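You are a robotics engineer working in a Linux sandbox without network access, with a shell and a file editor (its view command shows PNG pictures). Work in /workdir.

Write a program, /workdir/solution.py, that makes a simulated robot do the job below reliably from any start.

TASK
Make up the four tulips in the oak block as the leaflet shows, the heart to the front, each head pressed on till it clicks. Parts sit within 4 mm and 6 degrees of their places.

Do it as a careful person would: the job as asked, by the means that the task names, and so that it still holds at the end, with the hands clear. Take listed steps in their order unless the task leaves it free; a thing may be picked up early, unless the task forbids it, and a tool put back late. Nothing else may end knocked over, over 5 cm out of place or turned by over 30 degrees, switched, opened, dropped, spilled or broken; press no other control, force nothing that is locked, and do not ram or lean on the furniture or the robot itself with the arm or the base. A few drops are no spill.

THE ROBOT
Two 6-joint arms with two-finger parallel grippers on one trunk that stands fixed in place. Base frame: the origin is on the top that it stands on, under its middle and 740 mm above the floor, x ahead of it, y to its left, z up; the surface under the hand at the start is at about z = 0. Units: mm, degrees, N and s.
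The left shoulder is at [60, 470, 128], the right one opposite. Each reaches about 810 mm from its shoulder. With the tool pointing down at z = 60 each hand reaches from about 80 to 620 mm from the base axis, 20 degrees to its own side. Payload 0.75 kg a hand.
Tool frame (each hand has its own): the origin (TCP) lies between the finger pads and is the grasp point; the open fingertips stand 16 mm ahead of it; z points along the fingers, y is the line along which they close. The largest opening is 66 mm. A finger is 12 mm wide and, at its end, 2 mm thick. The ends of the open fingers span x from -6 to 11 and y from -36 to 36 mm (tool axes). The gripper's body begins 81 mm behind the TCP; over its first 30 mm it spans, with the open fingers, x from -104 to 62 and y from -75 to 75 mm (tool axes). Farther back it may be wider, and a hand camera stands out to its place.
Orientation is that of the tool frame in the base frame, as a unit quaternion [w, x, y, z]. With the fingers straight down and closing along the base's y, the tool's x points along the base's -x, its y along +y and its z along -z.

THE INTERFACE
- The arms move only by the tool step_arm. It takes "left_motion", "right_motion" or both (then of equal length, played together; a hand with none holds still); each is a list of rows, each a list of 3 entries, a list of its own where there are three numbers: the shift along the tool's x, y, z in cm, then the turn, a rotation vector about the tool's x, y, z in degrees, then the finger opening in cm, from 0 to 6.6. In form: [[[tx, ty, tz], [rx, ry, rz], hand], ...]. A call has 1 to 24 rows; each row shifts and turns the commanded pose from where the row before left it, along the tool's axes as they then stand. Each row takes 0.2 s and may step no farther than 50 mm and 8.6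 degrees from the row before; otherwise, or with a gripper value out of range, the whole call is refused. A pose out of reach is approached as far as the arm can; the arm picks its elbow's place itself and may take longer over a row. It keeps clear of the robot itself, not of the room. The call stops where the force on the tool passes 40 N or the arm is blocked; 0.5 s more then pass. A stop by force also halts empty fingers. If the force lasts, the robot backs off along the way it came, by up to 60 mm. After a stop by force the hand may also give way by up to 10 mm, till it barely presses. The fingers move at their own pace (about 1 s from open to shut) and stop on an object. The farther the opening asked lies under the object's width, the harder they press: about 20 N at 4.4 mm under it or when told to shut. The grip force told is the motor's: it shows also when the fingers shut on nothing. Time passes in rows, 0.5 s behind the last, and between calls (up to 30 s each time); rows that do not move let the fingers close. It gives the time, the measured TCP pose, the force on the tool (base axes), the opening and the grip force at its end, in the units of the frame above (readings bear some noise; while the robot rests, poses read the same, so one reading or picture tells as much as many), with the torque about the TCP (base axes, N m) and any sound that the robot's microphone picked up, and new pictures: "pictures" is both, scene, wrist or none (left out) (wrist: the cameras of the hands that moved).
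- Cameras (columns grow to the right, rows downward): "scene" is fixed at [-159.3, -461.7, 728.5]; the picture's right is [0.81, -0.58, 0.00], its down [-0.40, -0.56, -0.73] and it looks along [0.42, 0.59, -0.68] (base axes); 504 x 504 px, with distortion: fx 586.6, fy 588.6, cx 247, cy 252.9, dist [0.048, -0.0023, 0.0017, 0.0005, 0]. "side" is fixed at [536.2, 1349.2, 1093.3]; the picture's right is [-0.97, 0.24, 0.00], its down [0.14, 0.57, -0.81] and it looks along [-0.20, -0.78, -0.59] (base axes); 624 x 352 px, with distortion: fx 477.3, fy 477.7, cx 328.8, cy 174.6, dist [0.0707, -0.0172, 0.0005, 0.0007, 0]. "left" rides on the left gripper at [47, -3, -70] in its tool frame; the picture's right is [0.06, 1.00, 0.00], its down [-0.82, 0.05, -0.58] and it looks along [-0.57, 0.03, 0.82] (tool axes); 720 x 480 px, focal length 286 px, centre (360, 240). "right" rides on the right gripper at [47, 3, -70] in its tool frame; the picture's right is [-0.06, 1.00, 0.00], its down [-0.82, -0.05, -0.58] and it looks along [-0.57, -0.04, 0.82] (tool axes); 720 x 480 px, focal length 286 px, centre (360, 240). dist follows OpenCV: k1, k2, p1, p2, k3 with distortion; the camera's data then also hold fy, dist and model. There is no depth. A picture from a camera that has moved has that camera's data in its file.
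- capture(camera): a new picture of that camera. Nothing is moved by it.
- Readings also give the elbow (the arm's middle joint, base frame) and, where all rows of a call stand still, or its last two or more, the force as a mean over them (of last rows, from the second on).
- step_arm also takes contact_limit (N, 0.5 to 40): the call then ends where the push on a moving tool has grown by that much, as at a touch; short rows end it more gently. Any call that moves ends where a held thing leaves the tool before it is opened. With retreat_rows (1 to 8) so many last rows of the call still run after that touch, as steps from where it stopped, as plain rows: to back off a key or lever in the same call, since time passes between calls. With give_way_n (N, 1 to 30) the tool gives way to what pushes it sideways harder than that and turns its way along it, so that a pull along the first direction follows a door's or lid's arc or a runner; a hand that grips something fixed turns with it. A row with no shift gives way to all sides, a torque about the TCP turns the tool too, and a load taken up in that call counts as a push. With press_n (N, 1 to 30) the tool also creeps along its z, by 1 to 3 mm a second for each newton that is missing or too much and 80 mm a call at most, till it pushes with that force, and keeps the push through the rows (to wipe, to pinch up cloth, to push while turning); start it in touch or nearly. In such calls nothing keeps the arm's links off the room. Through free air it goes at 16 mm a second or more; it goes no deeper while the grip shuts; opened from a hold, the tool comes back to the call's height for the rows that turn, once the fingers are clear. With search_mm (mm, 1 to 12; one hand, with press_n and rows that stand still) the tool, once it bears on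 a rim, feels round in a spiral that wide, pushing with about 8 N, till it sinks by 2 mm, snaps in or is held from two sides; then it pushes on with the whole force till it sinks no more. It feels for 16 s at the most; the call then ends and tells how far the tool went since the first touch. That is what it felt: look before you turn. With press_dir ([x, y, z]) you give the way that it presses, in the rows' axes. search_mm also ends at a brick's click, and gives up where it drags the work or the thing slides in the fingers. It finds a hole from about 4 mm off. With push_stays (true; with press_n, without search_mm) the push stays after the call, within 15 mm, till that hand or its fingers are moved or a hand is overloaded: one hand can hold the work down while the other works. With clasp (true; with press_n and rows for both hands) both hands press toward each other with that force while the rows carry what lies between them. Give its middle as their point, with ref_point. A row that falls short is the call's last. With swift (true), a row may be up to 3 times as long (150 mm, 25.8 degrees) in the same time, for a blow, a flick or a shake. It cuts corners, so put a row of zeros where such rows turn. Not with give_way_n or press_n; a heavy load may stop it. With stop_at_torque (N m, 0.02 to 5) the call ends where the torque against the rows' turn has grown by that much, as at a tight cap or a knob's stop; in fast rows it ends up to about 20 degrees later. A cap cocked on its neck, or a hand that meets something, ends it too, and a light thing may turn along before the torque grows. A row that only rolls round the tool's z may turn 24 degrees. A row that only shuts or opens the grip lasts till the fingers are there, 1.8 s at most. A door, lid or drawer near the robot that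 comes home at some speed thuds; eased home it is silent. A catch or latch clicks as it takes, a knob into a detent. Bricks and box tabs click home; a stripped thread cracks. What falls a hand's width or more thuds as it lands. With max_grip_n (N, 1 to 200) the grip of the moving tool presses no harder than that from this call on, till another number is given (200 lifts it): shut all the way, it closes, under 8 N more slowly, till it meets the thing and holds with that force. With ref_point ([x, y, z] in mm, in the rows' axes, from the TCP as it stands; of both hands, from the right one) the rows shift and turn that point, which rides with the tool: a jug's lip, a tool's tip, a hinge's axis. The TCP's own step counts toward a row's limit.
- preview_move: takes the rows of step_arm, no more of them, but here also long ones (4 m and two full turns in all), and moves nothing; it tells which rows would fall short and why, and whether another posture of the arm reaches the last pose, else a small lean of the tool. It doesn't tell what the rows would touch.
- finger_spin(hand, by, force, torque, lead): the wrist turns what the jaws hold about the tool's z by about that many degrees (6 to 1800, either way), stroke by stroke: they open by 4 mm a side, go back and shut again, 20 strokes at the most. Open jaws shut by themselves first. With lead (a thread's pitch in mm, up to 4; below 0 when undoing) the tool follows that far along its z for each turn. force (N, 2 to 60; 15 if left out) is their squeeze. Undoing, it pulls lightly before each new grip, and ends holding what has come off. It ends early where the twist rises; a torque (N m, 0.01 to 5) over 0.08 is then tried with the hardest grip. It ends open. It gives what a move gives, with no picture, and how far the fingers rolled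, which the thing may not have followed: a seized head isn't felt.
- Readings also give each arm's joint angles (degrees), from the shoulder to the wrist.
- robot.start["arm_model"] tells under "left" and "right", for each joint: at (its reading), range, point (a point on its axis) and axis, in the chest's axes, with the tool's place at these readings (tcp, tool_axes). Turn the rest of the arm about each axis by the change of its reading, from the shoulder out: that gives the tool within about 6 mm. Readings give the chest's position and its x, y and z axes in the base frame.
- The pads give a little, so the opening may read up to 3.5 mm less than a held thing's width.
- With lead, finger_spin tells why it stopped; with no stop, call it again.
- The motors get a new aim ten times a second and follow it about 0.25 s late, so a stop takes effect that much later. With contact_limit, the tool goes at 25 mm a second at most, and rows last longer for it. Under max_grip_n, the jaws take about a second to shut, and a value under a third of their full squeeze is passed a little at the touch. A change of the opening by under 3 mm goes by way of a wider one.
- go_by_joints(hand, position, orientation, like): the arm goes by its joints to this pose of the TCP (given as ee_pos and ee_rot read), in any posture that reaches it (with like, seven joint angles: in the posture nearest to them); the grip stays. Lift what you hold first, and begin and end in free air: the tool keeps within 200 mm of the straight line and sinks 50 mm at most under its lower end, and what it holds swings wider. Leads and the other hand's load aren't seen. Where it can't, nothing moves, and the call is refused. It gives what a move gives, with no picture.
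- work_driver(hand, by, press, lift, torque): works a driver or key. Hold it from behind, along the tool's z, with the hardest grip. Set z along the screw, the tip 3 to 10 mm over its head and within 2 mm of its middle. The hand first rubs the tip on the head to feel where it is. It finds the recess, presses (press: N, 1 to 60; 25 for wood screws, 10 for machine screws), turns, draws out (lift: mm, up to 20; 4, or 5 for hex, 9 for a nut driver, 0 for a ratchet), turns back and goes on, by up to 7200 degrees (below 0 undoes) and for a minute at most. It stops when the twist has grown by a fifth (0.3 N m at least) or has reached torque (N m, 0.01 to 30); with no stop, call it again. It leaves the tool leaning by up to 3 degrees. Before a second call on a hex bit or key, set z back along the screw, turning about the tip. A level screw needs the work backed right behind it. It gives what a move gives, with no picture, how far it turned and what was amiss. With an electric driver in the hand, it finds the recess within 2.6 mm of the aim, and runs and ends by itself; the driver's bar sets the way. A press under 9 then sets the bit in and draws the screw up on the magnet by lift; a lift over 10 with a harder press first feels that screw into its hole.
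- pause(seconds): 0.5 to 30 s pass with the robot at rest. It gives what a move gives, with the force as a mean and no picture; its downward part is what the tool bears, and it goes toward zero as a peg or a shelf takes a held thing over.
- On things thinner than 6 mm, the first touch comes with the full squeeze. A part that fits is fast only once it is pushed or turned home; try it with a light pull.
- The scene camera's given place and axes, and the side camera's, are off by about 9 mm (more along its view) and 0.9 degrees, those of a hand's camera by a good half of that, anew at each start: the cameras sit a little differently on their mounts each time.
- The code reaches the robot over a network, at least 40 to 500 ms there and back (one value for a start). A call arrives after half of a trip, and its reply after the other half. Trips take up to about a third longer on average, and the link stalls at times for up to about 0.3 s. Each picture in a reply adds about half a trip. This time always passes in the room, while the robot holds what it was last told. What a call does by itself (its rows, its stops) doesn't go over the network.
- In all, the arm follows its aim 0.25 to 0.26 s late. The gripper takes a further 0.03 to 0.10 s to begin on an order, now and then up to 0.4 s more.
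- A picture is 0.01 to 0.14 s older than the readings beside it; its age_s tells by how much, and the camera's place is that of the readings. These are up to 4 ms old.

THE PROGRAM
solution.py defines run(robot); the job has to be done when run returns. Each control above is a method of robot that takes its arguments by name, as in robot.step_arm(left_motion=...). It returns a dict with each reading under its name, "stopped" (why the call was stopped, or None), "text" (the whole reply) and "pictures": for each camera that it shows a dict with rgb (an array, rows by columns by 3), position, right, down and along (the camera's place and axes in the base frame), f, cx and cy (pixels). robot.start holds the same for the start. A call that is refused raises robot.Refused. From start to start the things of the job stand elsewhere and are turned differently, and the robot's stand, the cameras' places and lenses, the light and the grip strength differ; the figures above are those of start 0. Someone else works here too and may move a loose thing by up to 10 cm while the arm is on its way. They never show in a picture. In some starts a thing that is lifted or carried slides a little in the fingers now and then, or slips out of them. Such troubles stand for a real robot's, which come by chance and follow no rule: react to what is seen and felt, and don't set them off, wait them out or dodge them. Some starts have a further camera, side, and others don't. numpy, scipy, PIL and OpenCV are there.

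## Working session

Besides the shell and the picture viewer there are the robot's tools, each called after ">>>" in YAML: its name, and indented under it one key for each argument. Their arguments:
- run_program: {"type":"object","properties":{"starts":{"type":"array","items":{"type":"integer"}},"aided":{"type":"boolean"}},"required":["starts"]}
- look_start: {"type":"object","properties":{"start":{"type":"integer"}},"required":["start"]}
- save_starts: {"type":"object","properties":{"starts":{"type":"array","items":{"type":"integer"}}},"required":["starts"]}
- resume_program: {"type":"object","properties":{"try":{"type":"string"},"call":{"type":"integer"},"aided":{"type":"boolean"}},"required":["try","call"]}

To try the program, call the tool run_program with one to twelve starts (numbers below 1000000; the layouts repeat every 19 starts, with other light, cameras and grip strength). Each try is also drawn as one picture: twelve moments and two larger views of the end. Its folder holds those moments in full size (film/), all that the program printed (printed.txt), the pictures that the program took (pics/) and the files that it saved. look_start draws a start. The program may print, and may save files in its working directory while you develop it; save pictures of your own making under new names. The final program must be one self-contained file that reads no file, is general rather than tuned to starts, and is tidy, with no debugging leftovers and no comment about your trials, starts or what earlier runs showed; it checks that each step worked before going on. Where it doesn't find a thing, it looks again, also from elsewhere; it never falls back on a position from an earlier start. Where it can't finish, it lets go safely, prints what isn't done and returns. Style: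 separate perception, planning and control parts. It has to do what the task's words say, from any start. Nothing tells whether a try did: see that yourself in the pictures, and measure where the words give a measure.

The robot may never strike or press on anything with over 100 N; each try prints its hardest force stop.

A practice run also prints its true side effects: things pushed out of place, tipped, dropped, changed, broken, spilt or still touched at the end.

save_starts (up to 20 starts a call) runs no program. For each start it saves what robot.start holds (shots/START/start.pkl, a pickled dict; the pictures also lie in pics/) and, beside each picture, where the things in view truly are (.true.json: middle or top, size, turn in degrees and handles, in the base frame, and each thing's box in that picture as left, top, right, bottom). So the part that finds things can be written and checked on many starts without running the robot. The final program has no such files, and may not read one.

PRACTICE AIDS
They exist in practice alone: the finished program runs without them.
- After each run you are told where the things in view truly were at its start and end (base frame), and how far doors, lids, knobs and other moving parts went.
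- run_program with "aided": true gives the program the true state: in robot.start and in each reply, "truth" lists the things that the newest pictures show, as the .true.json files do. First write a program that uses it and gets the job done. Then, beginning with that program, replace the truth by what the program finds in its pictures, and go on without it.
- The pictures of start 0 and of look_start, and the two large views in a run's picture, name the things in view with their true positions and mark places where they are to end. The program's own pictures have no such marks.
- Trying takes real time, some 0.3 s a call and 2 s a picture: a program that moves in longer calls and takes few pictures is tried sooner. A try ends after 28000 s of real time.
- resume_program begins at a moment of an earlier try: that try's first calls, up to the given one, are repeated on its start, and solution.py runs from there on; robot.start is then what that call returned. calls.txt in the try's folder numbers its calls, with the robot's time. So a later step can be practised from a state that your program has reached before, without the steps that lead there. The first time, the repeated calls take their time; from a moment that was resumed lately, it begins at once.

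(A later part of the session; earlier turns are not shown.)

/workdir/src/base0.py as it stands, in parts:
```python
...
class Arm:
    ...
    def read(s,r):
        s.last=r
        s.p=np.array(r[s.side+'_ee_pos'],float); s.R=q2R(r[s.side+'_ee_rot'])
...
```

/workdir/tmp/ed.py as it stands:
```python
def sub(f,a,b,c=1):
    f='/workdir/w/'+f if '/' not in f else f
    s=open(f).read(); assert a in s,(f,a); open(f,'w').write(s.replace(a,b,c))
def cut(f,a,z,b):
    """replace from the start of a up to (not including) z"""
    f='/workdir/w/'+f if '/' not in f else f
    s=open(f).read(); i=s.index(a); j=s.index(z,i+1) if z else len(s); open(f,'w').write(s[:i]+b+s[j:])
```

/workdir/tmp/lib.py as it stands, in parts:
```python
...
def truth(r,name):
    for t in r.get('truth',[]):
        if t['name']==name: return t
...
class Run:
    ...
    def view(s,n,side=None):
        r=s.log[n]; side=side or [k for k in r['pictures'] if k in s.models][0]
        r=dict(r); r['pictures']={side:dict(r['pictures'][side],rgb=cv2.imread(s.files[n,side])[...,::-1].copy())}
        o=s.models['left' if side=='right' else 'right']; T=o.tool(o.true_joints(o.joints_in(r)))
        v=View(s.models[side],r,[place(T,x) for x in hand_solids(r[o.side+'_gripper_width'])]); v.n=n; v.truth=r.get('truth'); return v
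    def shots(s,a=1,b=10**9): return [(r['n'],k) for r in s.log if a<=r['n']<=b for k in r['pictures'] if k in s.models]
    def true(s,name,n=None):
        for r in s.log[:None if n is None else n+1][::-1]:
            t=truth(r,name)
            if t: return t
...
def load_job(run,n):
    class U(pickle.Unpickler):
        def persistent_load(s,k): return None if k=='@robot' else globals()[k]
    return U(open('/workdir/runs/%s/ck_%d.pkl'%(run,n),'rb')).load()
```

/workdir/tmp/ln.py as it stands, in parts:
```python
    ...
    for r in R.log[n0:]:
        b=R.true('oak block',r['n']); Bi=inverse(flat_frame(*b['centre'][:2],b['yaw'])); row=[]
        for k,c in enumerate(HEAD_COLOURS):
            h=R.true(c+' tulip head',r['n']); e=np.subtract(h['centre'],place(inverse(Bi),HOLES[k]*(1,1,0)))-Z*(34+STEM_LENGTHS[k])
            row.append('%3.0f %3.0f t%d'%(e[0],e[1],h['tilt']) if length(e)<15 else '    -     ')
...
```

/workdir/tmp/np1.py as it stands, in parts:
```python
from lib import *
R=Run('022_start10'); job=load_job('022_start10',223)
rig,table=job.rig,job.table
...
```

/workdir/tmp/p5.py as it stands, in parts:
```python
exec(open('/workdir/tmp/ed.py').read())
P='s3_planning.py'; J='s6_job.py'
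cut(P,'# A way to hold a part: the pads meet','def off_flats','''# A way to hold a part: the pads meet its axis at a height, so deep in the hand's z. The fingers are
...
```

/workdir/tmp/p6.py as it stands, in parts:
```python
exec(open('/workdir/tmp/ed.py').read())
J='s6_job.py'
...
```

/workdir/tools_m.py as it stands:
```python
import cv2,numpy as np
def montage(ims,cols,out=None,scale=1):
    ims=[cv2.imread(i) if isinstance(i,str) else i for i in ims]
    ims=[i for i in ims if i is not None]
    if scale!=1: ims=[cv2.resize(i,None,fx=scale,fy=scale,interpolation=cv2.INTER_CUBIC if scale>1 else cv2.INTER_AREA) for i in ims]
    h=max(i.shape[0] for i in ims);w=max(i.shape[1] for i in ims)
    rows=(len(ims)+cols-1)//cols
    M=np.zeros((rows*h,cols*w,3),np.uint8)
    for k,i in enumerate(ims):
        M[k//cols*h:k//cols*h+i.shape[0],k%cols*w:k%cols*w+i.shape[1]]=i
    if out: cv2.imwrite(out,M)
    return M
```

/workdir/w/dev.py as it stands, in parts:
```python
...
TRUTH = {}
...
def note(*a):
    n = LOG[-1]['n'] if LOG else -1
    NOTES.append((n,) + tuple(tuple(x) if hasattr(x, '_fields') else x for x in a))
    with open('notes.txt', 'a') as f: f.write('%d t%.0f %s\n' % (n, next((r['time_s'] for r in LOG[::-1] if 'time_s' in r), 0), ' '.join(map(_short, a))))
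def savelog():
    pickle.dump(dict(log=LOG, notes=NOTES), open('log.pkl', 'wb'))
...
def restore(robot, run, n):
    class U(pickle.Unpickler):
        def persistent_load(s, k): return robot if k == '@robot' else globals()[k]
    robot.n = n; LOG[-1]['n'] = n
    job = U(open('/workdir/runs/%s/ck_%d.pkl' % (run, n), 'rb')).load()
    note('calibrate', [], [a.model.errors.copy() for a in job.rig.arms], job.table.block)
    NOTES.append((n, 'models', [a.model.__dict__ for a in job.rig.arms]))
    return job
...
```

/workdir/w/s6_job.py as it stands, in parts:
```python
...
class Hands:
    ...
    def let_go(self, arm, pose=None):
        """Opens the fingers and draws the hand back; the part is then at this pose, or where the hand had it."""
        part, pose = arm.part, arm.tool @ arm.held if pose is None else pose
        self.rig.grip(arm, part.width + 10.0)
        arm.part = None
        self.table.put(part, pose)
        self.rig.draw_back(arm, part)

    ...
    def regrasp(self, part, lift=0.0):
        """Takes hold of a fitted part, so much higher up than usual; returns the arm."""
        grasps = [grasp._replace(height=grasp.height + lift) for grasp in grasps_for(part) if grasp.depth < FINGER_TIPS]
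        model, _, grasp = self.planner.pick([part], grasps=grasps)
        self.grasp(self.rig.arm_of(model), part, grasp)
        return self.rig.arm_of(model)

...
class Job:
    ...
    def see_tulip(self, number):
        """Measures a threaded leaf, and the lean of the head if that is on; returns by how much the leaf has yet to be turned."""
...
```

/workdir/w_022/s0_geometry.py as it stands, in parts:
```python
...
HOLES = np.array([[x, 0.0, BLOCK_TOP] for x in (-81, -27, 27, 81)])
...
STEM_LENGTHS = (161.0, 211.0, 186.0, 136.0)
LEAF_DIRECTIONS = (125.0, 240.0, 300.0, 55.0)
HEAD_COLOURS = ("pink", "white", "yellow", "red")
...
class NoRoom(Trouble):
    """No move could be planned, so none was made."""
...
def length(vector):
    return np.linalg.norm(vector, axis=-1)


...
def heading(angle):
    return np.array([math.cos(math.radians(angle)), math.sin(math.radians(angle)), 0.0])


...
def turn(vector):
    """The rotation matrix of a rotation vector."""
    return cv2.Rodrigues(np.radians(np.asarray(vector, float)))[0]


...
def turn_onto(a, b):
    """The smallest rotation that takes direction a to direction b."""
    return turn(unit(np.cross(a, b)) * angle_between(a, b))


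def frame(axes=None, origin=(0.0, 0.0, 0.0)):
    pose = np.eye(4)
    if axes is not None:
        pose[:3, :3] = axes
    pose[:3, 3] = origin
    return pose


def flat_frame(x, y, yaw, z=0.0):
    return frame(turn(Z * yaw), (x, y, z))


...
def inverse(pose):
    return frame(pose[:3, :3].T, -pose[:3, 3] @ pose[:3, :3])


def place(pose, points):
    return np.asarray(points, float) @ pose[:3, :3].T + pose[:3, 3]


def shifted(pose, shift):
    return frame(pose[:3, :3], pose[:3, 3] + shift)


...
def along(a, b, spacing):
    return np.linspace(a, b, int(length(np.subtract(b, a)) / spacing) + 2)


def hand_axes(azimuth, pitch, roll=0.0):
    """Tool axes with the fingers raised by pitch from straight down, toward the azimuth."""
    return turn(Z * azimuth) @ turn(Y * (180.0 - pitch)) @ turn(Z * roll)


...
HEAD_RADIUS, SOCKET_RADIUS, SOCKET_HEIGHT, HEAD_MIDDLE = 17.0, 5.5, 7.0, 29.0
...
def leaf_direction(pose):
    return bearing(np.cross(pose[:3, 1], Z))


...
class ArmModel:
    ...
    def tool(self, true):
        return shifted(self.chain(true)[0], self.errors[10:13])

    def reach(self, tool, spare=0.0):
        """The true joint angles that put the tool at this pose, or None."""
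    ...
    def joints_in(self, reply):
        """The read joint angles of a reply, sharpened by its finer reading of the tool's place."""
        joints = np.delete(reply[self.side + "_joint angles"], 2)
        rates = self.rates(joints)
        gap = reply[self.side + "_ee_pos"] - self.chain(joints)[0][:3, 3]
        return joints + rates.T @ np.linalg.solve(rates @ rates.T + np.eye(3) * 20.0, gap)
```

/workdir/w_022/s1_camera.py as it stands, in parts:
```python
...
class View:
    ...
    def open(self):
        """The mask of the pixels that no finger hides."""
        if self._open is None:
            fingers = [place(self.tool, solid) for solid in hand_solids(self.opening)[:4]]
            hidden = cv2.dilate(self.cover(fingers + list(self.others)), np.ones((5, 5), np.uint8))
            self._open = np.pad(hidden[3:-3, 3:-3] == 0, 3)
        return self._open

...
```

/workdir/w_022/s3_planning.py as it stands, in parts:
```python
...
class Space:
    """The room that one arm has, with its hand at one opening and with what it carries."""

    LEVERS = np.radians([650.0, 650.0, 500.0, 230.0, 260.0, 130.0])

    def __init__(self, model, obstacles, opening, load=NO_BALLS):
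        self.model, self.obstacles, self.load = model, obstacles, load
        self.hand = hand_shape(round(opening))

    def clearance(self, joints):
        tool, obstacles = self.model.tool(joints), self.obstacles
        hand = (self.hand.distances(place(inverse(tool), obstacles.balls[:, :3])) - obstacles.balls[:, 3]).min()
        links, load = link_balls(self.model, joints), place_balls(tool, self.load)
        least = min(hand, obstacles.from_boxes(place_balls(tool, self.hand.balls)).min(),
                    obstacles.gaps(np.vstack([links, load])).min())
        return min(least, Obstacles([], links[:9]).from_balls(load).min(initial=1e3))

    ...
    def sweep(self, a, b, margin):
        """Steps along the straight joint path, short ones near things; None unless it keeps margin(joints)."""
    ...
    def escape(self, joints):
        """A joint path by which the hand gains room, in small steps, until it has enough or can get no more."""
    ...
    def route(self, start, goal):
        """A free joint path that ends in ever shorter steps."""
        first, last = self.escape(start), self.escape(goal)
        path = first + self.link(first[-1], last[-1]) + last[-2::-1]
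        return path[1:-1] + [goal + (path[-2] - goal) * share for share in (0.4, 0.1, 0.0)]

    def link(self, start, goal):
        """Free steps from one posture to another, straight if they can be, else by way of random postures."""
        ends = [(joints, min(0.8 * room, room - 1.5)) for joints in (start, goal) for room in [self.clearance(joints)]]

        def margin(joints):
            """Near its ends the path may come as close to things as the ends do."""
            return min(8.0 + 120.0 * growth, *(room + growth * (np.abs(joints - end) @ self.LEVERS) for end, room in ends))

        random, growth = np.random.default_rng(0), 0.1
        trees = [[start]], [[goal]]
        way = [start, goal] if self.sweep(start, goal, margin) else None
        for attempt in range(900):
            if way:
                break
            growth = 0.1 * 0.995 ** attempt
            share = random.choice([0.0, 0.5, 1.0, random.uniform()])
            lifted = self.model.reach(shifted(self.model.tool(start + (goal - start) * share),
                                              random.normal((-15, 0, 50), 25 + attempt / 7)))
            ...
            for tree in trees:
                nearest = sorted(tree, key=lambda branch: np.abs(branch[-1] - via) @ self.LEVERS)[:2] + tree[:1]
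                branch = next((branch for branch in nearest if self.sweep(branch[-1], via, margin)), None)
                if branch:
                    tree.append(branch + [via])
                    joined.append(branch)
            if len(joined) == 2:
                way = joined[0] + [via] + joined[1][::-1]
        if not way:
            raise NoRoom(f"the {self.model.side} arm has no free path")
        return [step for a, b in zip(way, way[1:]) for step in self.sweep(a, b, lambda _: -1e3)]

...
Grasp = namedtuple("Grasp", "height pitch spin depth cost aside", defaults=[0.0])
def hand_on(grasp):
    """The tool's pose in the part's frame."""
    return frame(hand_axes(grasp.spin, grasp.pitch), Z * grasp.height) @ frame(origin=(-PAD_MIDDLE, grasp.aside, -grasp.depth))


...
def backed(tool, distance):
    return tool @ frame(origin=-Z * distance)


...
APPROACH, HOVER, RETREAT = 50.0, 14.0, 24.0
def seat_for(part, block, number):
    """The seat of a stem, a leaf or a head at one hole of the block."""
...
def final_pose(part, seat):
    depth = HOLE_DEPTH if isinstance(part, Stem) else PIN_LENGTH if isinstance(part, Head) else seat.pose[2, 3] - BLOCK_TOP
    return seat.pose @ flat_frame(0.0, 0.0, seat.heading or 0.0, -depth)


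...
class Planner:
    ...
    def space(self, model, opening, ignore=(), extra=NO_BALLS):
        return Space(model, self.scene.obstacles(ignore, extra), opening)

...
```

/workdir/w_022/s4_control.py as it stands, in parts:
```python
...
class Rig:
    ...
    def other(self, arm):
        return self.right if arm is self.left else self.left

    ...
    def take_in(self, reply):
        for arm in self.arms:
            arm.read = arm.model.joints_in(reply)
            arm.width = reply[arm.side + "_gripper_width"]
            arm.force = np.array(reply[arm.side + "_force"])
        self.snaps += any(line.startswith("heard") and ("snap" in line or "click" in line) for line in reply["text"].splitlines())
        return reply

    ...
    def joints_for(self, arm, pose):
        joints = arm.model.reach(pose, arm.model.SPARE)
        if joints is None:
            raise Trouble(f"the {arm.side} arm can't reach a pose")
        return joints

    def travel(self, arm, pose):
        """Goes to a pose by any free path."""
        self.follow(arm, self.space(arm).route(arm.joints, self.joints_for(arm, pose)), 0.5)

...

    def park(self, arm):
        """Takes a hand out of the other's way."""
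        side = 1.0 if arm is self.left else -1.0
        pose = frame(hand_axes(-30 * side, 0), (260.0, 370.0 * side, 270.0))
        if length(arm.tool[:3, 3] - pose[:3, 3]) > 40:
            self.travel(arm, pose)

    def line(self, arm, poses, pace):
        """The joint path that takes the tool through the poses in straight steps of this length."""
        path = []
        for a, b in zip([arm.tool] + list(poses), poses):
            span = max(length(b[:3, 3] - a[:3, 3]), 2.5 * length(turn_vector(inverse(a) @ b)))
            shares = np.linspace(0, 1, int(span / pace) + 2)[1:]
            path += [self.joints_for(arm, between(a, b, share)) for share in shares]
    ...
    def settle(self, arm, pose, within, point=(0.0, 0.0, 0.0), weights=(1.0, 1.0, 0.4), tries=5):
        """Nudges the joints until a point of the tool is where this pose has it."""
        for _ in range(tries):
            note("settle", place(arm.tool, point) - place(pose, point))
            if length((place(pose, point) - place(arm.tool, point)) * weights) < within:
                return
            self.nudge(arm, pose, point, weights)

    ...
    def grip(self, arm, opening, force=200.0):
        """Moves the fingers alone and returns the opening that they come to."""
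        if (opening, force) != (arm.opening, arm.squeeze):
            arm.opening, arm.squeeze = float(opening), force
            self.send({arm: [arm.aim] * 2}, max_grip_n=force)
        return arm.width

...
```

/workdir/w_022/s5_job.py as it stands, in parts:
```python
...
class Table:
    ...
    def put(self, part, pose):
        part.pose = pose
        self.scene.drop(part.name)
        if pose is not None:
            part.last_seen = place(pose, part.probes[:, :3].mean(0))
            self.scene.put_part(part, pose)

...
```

```bash
cd /workdir; cat > tmp/e23a.py <<'E'
exec(open('/workdir/tmp/ed.py').read())
cut('s3_planning.py','        random, growth = np.random.default_rng(0), 0.1\n','        if not way:\n            raise NoRoom(f"the {self.model.side} arm has no free path")','''        random, growth = self.RANDOM, 0.1
        trees = [[start]], [[goal]]
        way = [start, goal] if self.sweep(start, goal, margin) else None
        for attempt in range(1500):
            if way:
                break
            growth = 0.1 * 0.995 ** attempt
            if attempt > 60 and attempt % 3:
                # Short hops from the smaller tree's newer tips find the way out of a narrow place.
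                tips = min(trees, key=len)
                near, shift, spread, spare = tips[int(len(tips) * random.uniform() ** 0.3)][-1], random.normal(Z * 12, 16), 2.5, 0.0
            else:
                near = start + (goal - start) * random.choice([0.0, 0.5, 1.0, random.uniform()])
                shift, spread, spare = random.normal((-15, 0, 50), 25 + attempt / 12), attempt / 55, 5.0
            lifted = self.model.reach(shifted(self.model.tool(near), shift))
            if lifted is None:
                continue
            via = np.clip(lifted + random.normal(0, spread, 6), self.model.LOW, self.model.HIGH)
            if self.clearance(via) < margin(via) + spare:
                continue
            joined = []
            for tree in trees:
                nearest = sorted(tree, key=lambda branch: np.abs(branch[-1] - via) @ self.LEVERS)[:2] + tree[:1]
                branch = next((branch for branch in nearest[::-1] if self.sweep(branch[-1], via, margin)), None)
                if branch:
                    tree.append(branch + [via])
                    joined.append(branch)
            if len(joined) == 2:
                way = joined[0] + [via] + joined[1][::-1]
''')
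sub('s3_planning.py','''    LEVERS = np.radians([650.0, 650.0, 500.0, 230.0, 260.0, 130.0])
''','''    LEVERS = np.radians([650.0, 650.0, 500.0, 230.0, 260.0, 130.0])
    RANDOM = np.random.default_rng(0)
''')
E
cat tmp/ed.py; python3 tmp/e23a.py; sed -n '/def link/,/def retreat/p' w/s3_planning.py | tail -12; grep -n -B3 -A3 "SETBACK" runs/022_start15/notes.txt | sed -n 1,40p | cut -c1-200
```

```text
def sub(f,a,b,c=1):
    f='/workdir/w/'+f if '/' not in f else f
    s=open(f).read(); assert a in s,(f,a); open(f,'w').write(s.replace(a,b,c))
def cut(f,a,z,b):
    """replace from the start of a up to (not including) z"""
    f='/workdir/w/'+f if '/' not in f else f
    s=open(f).read(); i=s.index(a); j=s.index(z,i+1) if z else len(s); open(f,'w').write(s[:i]+b+s[j:])
                nearest = sorted(tree, key=lambda branch: np.abs(branch[-1] - via) @ self.LEVERS)[:2] + tree[:1]
                branch = next((branch for branch in nearest[::-1] if self.sweep(branch[-1], via, margin)), None)
                if branch:
                    tree.append(branch + [via])
                    joined.append(branch)
            if len(joined) == 2:
                way = joined[0] + [via] + joined[1][::-1]
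        if not way:
            raise NoRoom(f"the {self.model.side} arm has no free path")
        return [step for a, b in zip(way, way[1:]) for step in self.sweep(a, b, lambda _: -1e3)]

    def retreat(self, tool):
263-325 t937 settle [-0.46 -0.12  0.28]
264-326 t938 gripped 13.20 [-0.24 -0.07  0.39]
265-328 t944 put down leaf 1 T[201.5  91.5   4.2] z[ 0.15 -0.85  0.5 ] x[ 0.09 -0.49 -0.87]
266:333 t961 SETBACK thread_leaf [0] there is no room to grasp the leaf 1
267-352 t1022 found leaf 1 T[197.5  94.4   6.3] z[ 0.07 -0.96  0.26] x[ 0.4  -0.21 -0.89]
268-352 t1022 grasp [[-0.86, left, leaf 1, [9, 58, -22.50, 12, 0.98, 0.00]]]
269-356 t1036 again 0.87 0.30 T[197.4  94.1   6.2] z[ 0.07 -0.96  0.26] x[ 0.39 -0.21 -0.89]
--
303-419 t1219 CHECKPOINT leaf 1
304-419 t1219 grasp [[-5.39, right, leaf 2, [11, 51, -15.00, 12, 3.19, 0.00]]]
305-424 t1243 again 0.24 2.84 T[ 233.2 -134.5   10.9] z[-0.01  0.05  1.  ] x[-0.88  0.48 -0.03]
306:424 t1243 SETBACK thread_leaf [1] the leaf 2 is no longer where it was
307-440 t1295 found leaf 2 T[ 233.8 -133.8   12.1] z[0.05 0.01 1.  ] x[ 0.95  0.31 -0.05]
308-440 t1295 grasp [[-14.95, right, leaf 3, [9, 38, 0.00, 9, 4.27, 0.00]]]
309-444 t1323 again 0.44 1.17 T[ 296.7 -113.1   12.6] z[0.05 0.02 1.  ] x[ 0.96  0.27 -0.05]
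--
389-598 t1759 truth leaf [386.00, -42.00, 84.00] dir -34.00 tilt 6
390-598 t1759 CHECKPOINT leaf 4
391-598 t1759 grasp [[-5.60, right, leaf 2, [11, 38, 172.50, 9, 2.72, 0.00]]]
392:599 t1767 SETBACK thread_leaf [2] the right arm has no free path
393-599 t1767 grasp [[-5.89, right, leaf 2, [11, 38, 172.50, 12, 3.55, 0.00]]]
394:599 t1767 SETBACK thread_leaf [2] the right arm has no free path
395-599 t1767 grasp [[-6.29, right, leaf 2, [11, 38, 172.50, 12, 3.95, 0.00]]]
396:599 t1767 SETBACK thread_leaf [2] the right arm has no free path
397-599 t1767 grasp [[-6.95, right, leaf 2, [9, 30, 172.50, 12, 4.21, 0.00]]]
398-603 t1812 again 0.90 0.38 T[ 233.9 -133.6   12.1] z[0.04 0.03 1.  ] x[ 0.95  0.3  -0.05]
399-604 t1815 settle [5.04 1.52 7.2 ]
```

```bash
cd /workdir/tmp; cat > np2.py <<'E'
from lib import *
def case1():
    R=Run('022_start10'); job=load_job('022_start10',223); rig,table=job.rig,job.table; r=R.log[254]
    for arm in rig.arms: arm.read=arm.model.joints_in(r); arm.width=r[arm.side+'_gripper_width']
    stem=table.stems[3]; stem.fitted=True; table.put(stem,final_pose(stem,seat_for(stem,table.block,3)))
    return rig,rig.left,frame(hand_axes(-30, 0), (260.0, 370.0, 270.0))
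def case2():
    R=Run('022_start15'); job=load_job('022_start15',598); rig,table=job.rig,job.table; r=R.log[599]
    for arm in rig.arms: arm.read=arm.model.joints_in(r); arm.width=r[arm.side+'_gripper_width']
    return rig,rig.right,backed(table.leaves[1].pose@hand_on(Grasp(11,38,172.5,9,0)),APPROACH)
for case in (case1,case2):
    rig,arm,pose=case(); sp=rig.space(arm); goal=rig.joints_for(arm,pose)
    print('clear',sp.clearance(arm.joints),sp.clearance(goal),[round(sp.clearance(j),1) for j in sp.escape(goal)],goal,pose[:3,3],pose[:3,2])
    for k in range(5):
        t=time.time()
        try:
            p=sp.route(arm.joints,goal); print(len(p),'min',round(min(map(sp.clearance,p)),1),'t',round(time.time()-t,1), [tuple(sp.model.tool(j)[:3,3].round().astype(int).tolist()) for j in p[::max(1,len(p)//8)]])
        except NoRoom: print('fail',time.time()-t)
E
python3 np2.py
```

```text
clear 4.958086035471126 109.00234643968048 [np.float64(109.0)] [ 26.57 -25.04 106.47   0.    98.57  -3.43] [260. 370. 270.] [ 0. -0. -1.]
60 min 10.1 t 4.3 [(247, -22, 81), (252, -31, 156), (275, -18, 185), (261, -7, 202), (283, 23, 301), (315, 72, 337), (350, 161, 333), (337, 283, 311), (271, 364, 276)]
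47 min 9.4 t 5.9 [(247, -22, 81), (245, -15, 119), (241, -7, 156), (243, 16, 207), (263, 52, 247), (283, 106, 297), (293, 225, 373), (292, 300, 359), (279, 348, 305), (260, 370, 270)]
49 min 10.3 t 3.1 [(247, -22, 81), (234, 5, 107), (235, 21, 181), (227, 38, 199), (242, 63, 242), (268, 130, 314), (301, 234, 312), (286, 327, 292), (260, 370, 270)]
63 min 9.7 t 4.6 [(247, -22, 81), (248, -27, 167), (262, -8, 197), (263, 23, 216), (261, 50, 231), (255, 89, 247), (242, 138, 261), (181, 263, 265), (194, 327, 259)]
49 min 8.6 t 4.7 [(247, -22, 81), (241, -29, 130), (260, -10, 209), (276, 13, 255), (297, 58, 326), (335, 137, 318), (341, 253, 302), (296, 342, 282), (260, 370, 270)]
clear 36.03839353320318 1.7563287612673832 [np.float64(1.8), np.float64(5.2)] [  47.26   35.58   77.29   23.56  100.91 -145.73] [ 270.34 -127.1    69.43] [-0.64 -0.12 -0.76]
52 min 1.8 t 5.6 [(344, -76, 173), (328, -120, 100), (314, -142, 73), (304, -156, 60), (290, -173, 47), (281, -183, 41), (276, -173, 43), (271, -134, 55), (266, -131, 65)]
68 min 1.8 t 7.2 [(343, -72, 181), (323, -94, 135), (309, -103, 124), (298, -112, 122), (275, -118, 113), (292, -104, 111), (280, -111, 87), (270, -122, 73), (266, -131, 65)]
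41 min 1.8 t 6.4 [(344, -73, 182), (335, -97, 151), (323, -115, 135), (312, -130, 131), (303, -134, 123), (288, -124, 88), (276, -121, 66), (268, -129, 65), (270, -127, 69)]
44 min 1.8 t 5.1 [(344, -76, 175), (330, -116, 115), (315, -139, 90), (304, -153, 77), (290, -170, 69), (268, -153, 46), (265, -138, 40), (265, -132, 49), (266, -131, 65)]
55 min 1.8 t 7.5 [(344, -75, 178), (330, -116, 124), (315, -138, 106), (305, -153, 100), (288, -158, 76), (277, -160, 56), (281, -161, 64), (276, -143, 52), (269, -134, 60), (270, -127, 69)]
```

```bash
cd /workdir; cat > tmp/e23b.py <<'E'
exec(open('/workdir/tmp/ed.py').read())
sub('s3_planning.py','''            if attempt > 60 and attempt % 3:
                # Short hops from the smaller tree's newer tips find the way out of a narrow place.
                tips = min(trees, key=len)
                near, shift, spread, spare = tips[int(len(tips) * random.uniform() ** 0.3)][-1], random.normal(Z * 12, 16), 2.5, 0.0
''','''            if attempt > 60 and attempt % 3 and len(trees[0]) < len(trees[1]):
                # Short hops from the newer tips find the way out of a narrow place.
                near = trees[0][int(len(trees[0]) * random.uniform() ** 0.3)][-1]
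                shift, spread, spare = random.normal(Z * 12, 16), 2.5, 0.0
''')
sub('s3_planning.py','range(1500)','range(1000)')
sub('s3_planning.py','25 + attempt / 12), attempt / 55, 5.0','25 + attempt / 8), attempt / 40, 5.0')
sub('s4_control.py','''        side = 1.0 if arm is self.left else -1.0
        pose = frame(hand_axes(-30 * side, 0), (260.0, 370.0 * side, 270.0))
        if length(arm.tool[:3, 3] - pose[:3, 3]) > 40:
            self.travel(arm, pose)
''','''        side = 1.0 if arm is self.left else -1.0
        pose = frame(hand_axes(-30 * side, 0), (260.0, 370.0 * side, 270.0))
        try:
            if length(arm.tool[:3, 3] - pose[:3, 3]) > 40:
                self.travel(arm, pose)
        except NoRoom:
            if alone:
                raise
            self.park(self.other(arm), True)
            self.travel(arm, pose)
''')
sub('s4_control.py','''    def park(self, arm):
        """Takes a hand out of the other's way."""''','''    def park(self, arm, alone=False):
        """Takes a hand out of the other's way; the other goes first if it has to."""''')
E
python3 tmp/e23b.py; cd tmp; python3 np2.py | cut -c1-200
```

```text
clear 4.958086035471126 109.00234643968048 [np.float64(109.0)] [ 26.57 -25.04 106.47   0.    98.57  -3.43] [260. 370. 270.] [ 0. -0. -1.]
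59 min 9.6 t 5.7 [(247, -22, 81), (252, -31, 156), (275, -18, 185), (275, 10, 216), (267, 31, 244), (245, 80, 298), (254, 144, 321), (289, 277, 300), (262, 368, 271)]
67 min 10.4 t 5.8 [(247, -22, 81), (237, -10, 136), (231, 3, 202), (256, 16, 226), (234, 48, 226), (314, 93, 285), (397, 212, 356), (348, 322, 314), (261, 370, 270)]
53 min 9.3 t 6.3 [(247, -22, 81), (240, -4, 121), (237, 18, 157), (239, 48, 188), (235, 73, 209), (227, 111, 235), (196, 210, 278), (146, 320, 289), (235, 351, 272)]
67 min 10.4 t 6.3 [(247, -22, 81), (259, -40, 146), (261, -4, 181), (275, -15, 180), (271, -6, 233), (291, 33, 267), (323, 102, 271), (331, 258, 276), (263, 368, 270)]
59 min 10.4 t 3.3 [(247, -22, 81), (242, -17, 138), (234, 0, 208), (251, 28, 229), (262, 54, 245), (269, 88, 261), (287, 137, 274), (302, 270, 284), (262, 367, 271)]
clear 36.03839353320318 1.7563287612673832 [np.float64(1.8), np.float64(5.2)] [  47.26   35.58   77.29   23.56  100.91 -145.73] [ 270.34 -127.1    69.43] [-0.64 -0.12 -0.76]
fail 15.655344247817993
fail 13.259791135787964
fail 13.575632572174072
fail 12.0832200050354
fail 12.683326482772827
```

```bash
cd /workdir/tmp; cat > ln2.py <<'E'
from lib import *
# head offset along(+)/across the leaf direction, while no hand holds it
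for d in sys.argv[1:]:
    R=Run(d); print(d)
    for k,c in enumerate(HEAD_COLOURS):
        out=[]; last=None
        for r in R.log:
            if 'time_s' not in r or not r.get('truth'): continue
            b=R.true('oak block',r['n']); h=truth(r,c+' tulip head')
            if not h or not b: continue
            e=np.subtract(h['centre'],place(flat_frame(*b['centre'][:2],b['yaw']),HOLES[k]*(1,1,0)))-Z*(34+STEM_LENGTHS[k])
            if length(e[:2])>15 or abs(e[2])>2: continue
            e=turn(-Z*(b['yaw']+LEAF_DIRECTIONS[k]))@e
            held=any(28<r[s+'_gripper_width']<36 and length(np.subtract(r[s+'_ee_pos'],h['centre']))<25 for s in('left','right'))
            if last is None or length(e[:2]-last[0])>1.6 or held!=last[1]:
                out.append('%s%d:%.0f,%.0f/%d%s'%('[' if held else '',r['time_s'],e[0],e[1],h['tilt'],']' if held else '')); last=e[:2],held
            fin=(r['time_s'],e)
        if out: print(' ',c,' '.join(out),'END %d:%.1f,%.1f'%(fin[0],*fin[1][:2]))
E
python3 ln2.py 022_start11 022_start8 022_start15 021_start
```

```text
022_start11
  pink [2557:2,-0/2] [2561:-4,2/4] [2563:-6,1/3] 2566:-6,1/3 2714:-3,1/2 2767:-1,1/1 2876:0,-0/0 3393:3,-1/1 END 3563:2.7,-0.6
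  white [2645:7,7/7] [2649:1,4/8] 2651:5,6/5 2787:7,5/3 2987:3,7/3 [3026:5,6/3] [3028:-1,2/3] 3031:6,5/4 [3072:5,6/4] [3076:1,4/4] 3077:6,7/5 3111:6,4/5 3112:3,8/5 3114:6,7/5 [3155:5,8/5] [3157:-1,4/3] 3158:5,6/5 [3193:4,7/5] [3195:2,2/5] 3198:7,5/5 END 3563:6.2,6.1
  yellow [2889:9,2/6] [2896:0,1/4] 2900:1,1/3 3242:-4,-2/1 3244:-2,-1/2 3248:-5,-4/1 3251:4,5/4 [3287:3,5/4] [3290:-2,3/3] 3298:-1,4/3 END 3563:-0.7,3.8
  red [2791:4,-3/8] [2796:-0,-3/8] 2801:2,-2/3 [3392:4,-2/2] [3393:-1,-1/1] 3395:4,-1/2 3449:2,-1/1 3451:4,-1/2 [3517:4,-1/2] [3518:1,-1/3] 3520:5,-3/4 END 3563:4.9,-2.6
022_start8
  pink [2819:3,4/5] [2825:0,2/6] 2832:3,4/5 3121:4,2/3 3196:-5,-2/1 3199:-0,1/1 END 3649:0.6,0.8
  white [2924:8,4/2] [2928:-3,2/1] 2929:0,6/2 3071:2,6/2 [3300:3,6/2] [3304:-3,-1/1] 3306:-3,-1/0 END 3649:-1.7,-1.0
  yellow [3116:8,-1/6] [3121:0,2/5] 3123:6,2/5 [3376:6,2/5] 3379:6,1/5 [3429:7,-0/4] [3431:0,0/3] [3433:0,2/3] 3439:5,1/4 [3487:4,-0/4] [3489:-1,-0/3] [3491:-1,2/2] 3492:-1,2/2 END 3649:-1.2,1.9
  red [3014:6,-2/5] [3017:3,-0/3] 3021:3,-0/3 3116:5,-0/3 [3594:6,-1/3] [3596:0,3/2] 3598:4,3/3 END 3649:4.1,2.9
022_start15
  pink [2061:4,-1/1] [2064:1,-2/3] 2065:1,-2/2 2202:3,-2/2 [2388:5,-1/2] [2390:-0,0/1] 2392:1,-1/1 END 2607:2.1,-0.3
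  white [2137:4,4/3] [2142:-4,3/3] 2145:-2,4/3 2290:0,4/2 2517:3,4/2 END 2607:2.7,3.7
  yellow [2306:6,1/4] [2314:-0,1/3] 2316:0,2/3 END 2607:1.0,1.7
  red [2215:4,-2/3] [2219:-1,0/2] 2220:3,1/3 [2568:5,1/3] [2569:-2,-1/1] 2571:3,-1/3 END 2607:2.9,-0.5
021_start
  pink [2421:3,-4/5] [2424:1,-10/8] 2428:1,-7/5 2715:1,-5/3 [2787:1,-5/3] [2791:1,-10/4] 2795:2,5/1 [2860:2,5/1] [2862:1,-10/5] 2866:2,4/0 END 3261:2.9,4.1
  white [2514:7,5/3] [2517:0,1/3] 2518:0,2/3 2607:2,2/2 2715:4,2/3 2862:6,3/3 2962:3,6/3 2963:5,5/3 [3016:5,6/3] [3018:-0,-1/2] 3023:3,-1/2 END 3261:2.8,-0.8
  yellow [2720:5,-5/2] [2725:-0,0/2] 2726:0,-1/1 END 3261:0.8,-0.5
  red [2613:5,-2/4] [2620:1,-2/2] 2621:1,-2/3 3020:3,-1/2 [3134:3,-1/2] [3136:-4,1/1] 3138:-4,1/1 [3205:-5,0/1] [3207:-0,2/1] 3210:1,2/2 END 3261:1.3,2.0
```

```bash
cd /workdir/tmp; cat > ln3.py <<'E'
from lib import *
R=Run(sys.argv[1]); k=int(sys.argv[2]); names=['short stem','longest stem','long stem','shortest stem']
for a,b_ in [tuple(map(int,x.split('-'))) for x in sys.argv[3:]]:
  for r in R.log:
    if 'time_s' not in r or not a<=r['time_s']<=b_: continue
    b=R.true('oak block',r['n']); hole=place(flat_frame(*b['centre'][:2],b['yaw']),HOLES[k]*(1,1,0)); Rz=turn(-Z*(b['yaw']+LEAF_DIRECTIONS[k]))
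    h=truth(r,HEAD_COLOURS[k]+' tulip head'); s=truth(r,names[k]); L=[t for t in r.get('truth') or [] if t['name']=='tulip leaf' and length((t['centre']-hole)[:2])<22]
    f=lambda t:'%s t%s y%s'%((Rz@(t['centre']-hole)).round(1),t['tilt'],t['yaw']) if t else None
    print(r['n'],'%.0f'%r['time_s'],'H',f(h),'S',f(s),'L',f(L and L[0]),'w%.0f/%.0f'%(r['left_gripper_width'],r['right_gripper_width']),'B',b['centre'],b['tilt'])
  print()
print(h)
E
python3 ln3.py 022_start11 1 2640-2655 3022-3035 3152-3162 3190-3202; python3 ln3.py 022_start11 3 3390-3398 3515-3524;
```

```text
994 2642 H [  6.7   5.2 251. ] t7 y-31.0 S [  2.1   1.3 117. ] t1 y-48.0 L [15.5  2.3 84. ] t6 y63.0 w66/32 B [453.0, 19.0, 22.0] 0
995 2642 H [  6.7   5.2 251. ] t7 y-31.0 S [  2.1   1.3 118. ] t1 y-48.0 L [15.5  2.3 84. ] t6 y63.0 w66/32 B [453.0, 19.0, 22.0] 0
996 2644 H [  6.2   6.1 251. ] t7 y-31.0 S [  2.1   1.3 117. ] t1 y-48.0 L [14.6  1.8 84. ] t6 y63.0 w66/32 B [453.0, 19.0, 22.0] 0
997 2645 H [  7.1   6.6 250. ] t7 y-31.0 S [  2.5   2.6 117. ] t2 y-48.0 L [15.5  2.3 84. ] t6 y63.0 w66/32 B [453.0, 19.0, 22.0] 0
998 2646 H [  6.6   7.4 247. ] t7 y-31.0 S [  2.5   2.6 117. ] t2 y-48.0 L [15.5  2.3 84. ] t6 y64.0 w66/32 B [453.0, 19.0, 22.0] 0
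999 2646 H [  7.1   6.6 245. ] t7 y-31.0 S [  2.5   2.6 117. ] t2 y-48.0 L [15.5  2.3 84. ] t6 y64.0 w66/32 B [453.0, 19.0, 22.0] 0
1000 2648 H [  7.1   6.6 245. ] t7 y-31.0 S [  2.5   2.6 117. ] t2 y-48.0 L [15.5  2.3 84. ] t6 y64.0 w66/32 B [453.0, 19.0, 22.0] 0
1001 2650 H [  1.4   4.4 246. ] t8 y-33.0 S [ -0.1   1.1 118. ] t0 y-49.0 L [13.8  1.3 85. ] t4 y64.0 w66/32 B [453.0, 19.0, 22.0] 0
1002 2651 H [  4.9   6.4 246. ] t5 y-33.0 S [  2.5   2.6 118. ] t2 y-49.0 L [15.   3.2 84. ] t6 y64.0 w66/44 B [453.0, 19.0, 22.0] 0
1003 2654 H [  4.9   6.4 246. ] t5 y-33.0 S [  2.5   2.6 118. ] t2 y-49.0 L [15.   3.2 84. ] t6 y64.0 w66/44 B [453.0, 19.0, 22.0] 0

1169 3024 H [  4.9   6.4 245. ] t3 y-37.0 S [  2.5   2.6 118. ] t2 y-53.0 L [15.5  2.3 84. ] t6 y60.0 w48/44 B [453.0, 19.0, 22.0] 0
1170 3025 H [  4.9   6.4 245. ] t3 y-37.0 S [  2.5   2.6 118. ] t2 y-53.0 L [15.5  2.3 84. ] t6 y60.0 w48/44 B [453.0, 19.0, 22.0] 0
1171 3027 H [  4.9   6.4 246. ] t3 y-37.0 S [  1.9   3.5 118. ] t2 y-53.0 L [15.5  2.3 84. ] t6 y60.0 w32/44 B [453.0, 19.0, 22.0] 0
1172 3029 H [ -0.6   2.  247. ] t3 y-37.0 S [ -1.    0.6 119. ] t1 y-53.0 L [12.9  0.8 85. ] t4 y60.0 w32/44 B [453.0, 19.0, 22.0] 0
1173 3030 H [  0.2   2.5 247. ] t3 y-37.0 S [ -0.1   1.1 119. ] t0 y-53.0 L [13.8  1.3 85. ] t4 y59.0 w32/44 B [453.0, 19.0, 22.0] 0
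1174 3032 H [  5.9   4.7 246. ] t4 y-36.0 S [  1.6   2.1 118. ] t1 y-52.0 L [15.5  2.3 84. ] t6 y61.0 w44/44 B [453.0, 19.0, 22.0] 0
1175 3035 H [  5.9   4.7 246. ] t4 y-36.0 S [  1.6   2.1 118. ] t1 y-52.0 L [15.5  2.3 84. ] t6 y61.0 w44/44 B [453.0, 19.0, 22.0] 0

1227 3152 H [  5.7   6.9 245. ] t5 y-36.0 S [  2.5   2.6 118. ] t2 y-52.0 L [15.5  2.3 84. ] t6 y60.0 w48/44 B [453.0, 19.0, 22.0] 0
1228 3154 H [  5.7   6.9 245. ] t5 y-36.0 S [  2.5   2.6 118. ] t2 y-52.0 L [15.5  2.3 84. ] t6 y60.0 w48/44 B [453.0, 19.0, 22.0] 0
1229 3156 H [  5.2   7.8 246. ] t5 y-36.0 S [  1.9   3.5 118. ] t2 y-52.0 L [15.5  2.3 84. ] t6 y60.0 w32/44 B [453.0, 19.0, 22.0] 0
1230 3158 H [ -0.8   4.2 246. ] t3 y-36.0 S [ -0.6   2.  117. ] t1 y-52.0 L [12.9  0.8 85. ] t4 y60.0 w32/44 B [453.0, 19.0, 22.0] 0
1231 3159 H [  4.9   6.4 246. ] t5 y-36.0 S [  1.6   2.1 118. ] t2 y-52.0 L [15.5  2.3 84. ] t6 y60.0 w44/44 B [453.0, 19.0, 22.0] 0

1244 3191 H [  4.9   6.4 246. ] t5 y-36.0 S [  1.6   2.1 118. ] t2 y-52.0 L [15.5  2.3 84. ] t6 y60.0 w48/44 B [453.0, 19.0, 22.0] 0
1245 3192 H [  4.9   6.4 246. ] t5 y-36.0 S [  1.6   2.1 118. ] t2 y-52.0 L [15.5  2.3 84. ] t6 y60.0 w48/44 B [453.0, 19.0, 22.0] 0
1246 3194 H [  4.3   7.3 246. ] t5 y-36.0 S [  1.1   3.  118. ] t2 y-52.0 L [14.6  1.8 84. ] t6 y60.0 w32/44 B [453.0, 19.0, 22.0] 0
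1247 3196 H [  1.6   2.1 246. ] t5 y-36.0 S [ -0.1   1.1 118. ] t0 y-52.0 L [13.4 -0.1 85. ] t4 y60.0 w32/44 B [453.0, 19.0, 22.0] 0
1248 3198 H [  1.1   3.  246. ] t5 y-36.0 S [ -0.1   1.1 118. ] t1 y-52.0 L [13.8  1.3 85. ] t4 y61.0 w32/44 B [453.0, 19.0, 22.0] 0
1249 3199 H [  6.7   5.2 246. ] t5 y-36.0 S [  2.5   2.6 118. ] t2 y-52.0 L [15.5  2.3 84. ] t6 y61.0 w44/44 B [453.0, 19.0, 22.0] 0
1250 3202 H [  6.7   5.2 246. ] t5 y-36.0 S [  2.5   2.6 118. ] t2 y-52.0 L [15.5  2.3 84. ] t6 y61.0 w44/44 B [453.0, 19.0, 22.0] 0

{'name': 'white tulip head', 'centre': [445.0, 45.0, 246.0], 'size': [35.0, 35.0, 58.0], 'yaw': -36.0, 'tilt': 5, 'foot_top_z': [215.0, 276.0]}
1318 3390 H [  3.5  -2.4 171. ] t2 y-68.0 S [ 1.7  0.  80. ] t2 y22.0 L [15.9 -0.8 84. ] t6 y-123.0 w66/48 B [453.0, 19.0, 22.0] 0
1319 3392 H [  3.5  -2.4 171. ] t2 y-67.0 S [ 2.3 -0.8 80. ] t2 y22.0 L [15.9 -0.8 84. ] t6 y-123.0 w66/33 B [453.0, 19.0, 22.0] 0
1320 3394 H [ -1.3  -0.9 171. ] t1 y-67.0 S [-0.5 -0.4 80. ] t1 y22.0 L [13.1 -0.4 85. ] t3 y-122.0 w66/33 B [453.0, 19.0, 22.0] 0
1321 3395 H [  3.7  -1.  171. ] t2 y-67.0 S [ 1.7  0.  80. ] t1 y22.0 L [15.3  0.  84. ] t6 y-122.0 w66/44 B [453.0, 19.0, 22.0] 0

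1360 3516 H [  4.5  -0.4 171. ] t2 y-67.0 S [ 1.7  0.  80. ] t1 y22.0 L [15.3  0.  84. ] t6 y-123.0 w66/48 B [453.0, 19.0, 22.0] 0
1361 3517 H [  3.7  -1.  171. ] t2 y-67.0 S [ 1.7  0.  80. ] t1 y22.0 L [15.3  0.  84. ] t6 y-123.0 w66/33 B [453.0, 19.0, 22.0] 0
1362 3519 H [  0.9  -0.6 171. ] t3 y-67.0 S [ 0.3  0.2 80. ] t0 y22.0 L [13.9  0.2 85. ] t4 y-123.0 w66/33 B [453.0, 19.0, 22.0] 0
1363 3520 H [  4.9  -2.6 171. ] t4 y-67.0 S [ 1.7  0.  80. ] t1 y22.0 L [15.9 -0.8 84. ] t6 y-123.0 w66/44 B [453.0, 19.0, 22.0] 0
1364 3523 H [  4.9  -2.6 171. ] t4 y-67.0 S [ 1.7  0.  80. ] t1 y22.0 L [15.9 -0.8 84. ] t6 y-123.0 w66/44 B [453.0, 19.0, 22.0] 0

{'name': 'red tulip head', 'centre': [454.0, -67.0, 171.0], 'size': [35.0, 35.0, 58.0], 'yaw': -67.0, 'tilt': 4, 'foot_top_z': [141.0, 201.0]}
```

```bash
cd /workdir; cat > w/x_lean.py <<'E'


def experiment(robot):
    job = restore(robot, '022_start11', 1126)
    rig, hands, table = job.rig, job.hands, job.table

    def off(k):
        b, h = TRUTH['oak block'][-1][1], TRUTH[HEAD_COLOURS[k] + ' tulip head'][-1][1]
        e = np.subtract(h['centre'], place(flat_frame(*b['centre'][:2], b['yaw']), HOLES[k] * (1, 1, 0))) * (1, 1, 0)
        return e, (turn(-Z * (b['yaw'] + LEAF_DIRECTIONS[k])) @ e)[:2].round(0), h['tilt']

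    for k in (1, 3, 2, 0):
        job.see_tulip(k)
        stem, head, leaf = table.stems[k], table.heads[k], job.leaves[k]
        arm = hands.regrasp(head)
        way, high = heading(leaf_direction(leaf.pose)), stem.shoulder + HEAD_MIDDLE
        mid = place(arm.held, Z * HEAD_MIDDLE)
        e = off(k)[0]
        foot = place(arm.tool, mid) - e - Z * high
        about = frame(origin=foot)
        straight = about @ frame(turn_onto(e + Z * high, Z)) @ inverse(about) @ arm.tool

        def at(degrees):
            return about @ frame(turn_onto(Z, Z + way * math.tan(math.radians(degrees)))) @ inverse(about) @ straight

        for rep in range(2):
            for name, over, final, hold, force, down in (('plain', None, -0.3, 0, 20, 0), ('over', -1.9, -0.3, 0, 20, 0), ('over6', -1.9, -0.7, 0, 20, 0),
                                                         ('hold', None, -0.3, 15, 20, 0), ('light', -1.9, -0.3, 0, 3, 0), ('down', -1.9, -0.3, 0, 20, 1)):
                rig.settle(arm, at(1.7), 1.0, mid, (1, 1, 1), tries=2)
                rig.grip(arm, head.width + 10.0)
                bad = off(k)[1:]
                rig.grip(arm, 0.0, force)
                o = None
                if over:
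                    rig.settle(arm, at(over), 0.8, mid, (1, 1, 1), tries=3)
                    o = off(k)[1:]
                rig.settle(arm, at(final), 0.6, mid, (1, 1, 1), tries=4)
                if down:
                    rig.settle(arm, shifted(arm.tool, -Z * 1.0), 0.3, mid, (1, 1, 1), tries=1)
                if hold:
                    rig.take_in(robot.pause(seconds=hold))
                held = off(k)[1:]
                dz = (place(arm.tool, mid) - foot)[2] - high
                rig.grip(arm, head.width + 10.0)
                rig.take_in(robot.pause(seconds=1.0))
                note('RESULT', k, name, 'bad', bad, 'over', o, 'held', held, 'dz', dz, 'free', off(k)[1:], 'all', [off(j)[1] for j in range(4)])
                rig.grip(arm, 0.0, 20.0)
        hands.let_go(arm, shifted(stem.pose, Z * stem.shoulder))
        savelog()
E
./build.sh x_lean.py; cat build.sh; grep -n "^1126\|^1125" runs/022_start11/calls.txt | cut -c1-200
```

```text
#!/bin/sh
# usage: build.sh [experiment file]
cd /workdir/w; cat s[0-9]*.py $1 dev.py > ../solution.py; python3 -m py_compile ../solution.py
1125:1125 2900.9 s step_arm
1126:1126 2904.1 s step_arm
```

>>> resume_program:
  try: "022_start11"
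  call: 1126
  aided: true

```text
start 11: the program ran to its end; ended at 4185 s after 656 calls; force stops 2, the hardest at 40 N; side effects: none; picture: runs/023_start11/film.png
truly, at the start (base frame, mm): oak block middle [312.0, 71.0, 22.0], turned -178.0 degrees; short stem middle [283.0, 179.0, 21.0], turned -73.0 degrees; tulip leaf middle [294.0, -64.0, 51.0], turned -67.0 degrees; longest stem middle [261.0, 255.0, 21.0], turned -73.0 degrees; tulip leaf middle [321.0, -125.0, 51.0], turned -67.0 degrees; long stem middle [249.0, 294.0, 21.0], turned -73.0 degrees; tulip leaf middle [355.0, -38.0, 51.0], turned -67.0 degrees; shortest stem middle [272.0, 217.0, 21.0], turned -73.0 degrees; tulip leaf middle [381.0, -98.0, 51.0], turned -67.0 degrees; pink tulip head middle [187.0, -182.0, 39.0], turned 114.0 degrees; white tulip head middle [221.0, -95.0, 39.0], turned 114.0 degrees; yellow tulip head middle [161.0, -122.0, 39.0], turned 114.0 degrees; red tulip head middle [248.0, -156.0, 39.0], turned 114.0 degrees; peg board middle [265.0, -112.0, 13.0], turned -66.0 degrees; stem rest middle [263.0, 236.0, 12.0], turned -73.0 degrees; leaflet middle [597.0, 206.0, 133.0], turned -84.0 degrees
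truly, at the end (base frame, mm): oak block middle [453.0, 19.0, 22.0], turned -91.0 degrees; short stem middle [453.0, 99.0, 93.0], turned -33.0 degrees; tulip leaf middle [465.0, 106.0, 85.0], turned -53.0 degrees; longest stem middle [450.0, 47.0, 118.0], turned -38.0 degrees; tulip leaf middle [465.0, -71.0, 84.0], turned -123.0 degrees; long stem middle [451.0, -8.0, 105.0], turned 85.0 degrees; tulip leaf middle [440.0, 55.0, 84.0], turned 60.0 degrees; shortest stem middle [453.0, -63.0, 80.0], turned 34.0 degrees; tulip leaf middle [438.0, -12.0, 84.0], turned 107.0 degrees; pink tulip head middle [453.0, 97.0, 195.0], turned 170.0 degrees; white tulip head middle [447.0, 49.0, 245.0], turned -36.0 degrees; yellow tulip head middle [449.0, -9.0, 220.0], turned 39.0 degrees; red tulip head middle [455.0, -64.0, 170.0], turned -48.0 degrees; leaflet middle [597.0, 206.0, 133.0], turned -84.0 degrees; folded pink t-shirt middle [315.0, -420.0, 30.0], turned -89.0 degrees; folded pink t-shirt middle [323.0, -417.0, 10.0], turned -91.0 degrees
```

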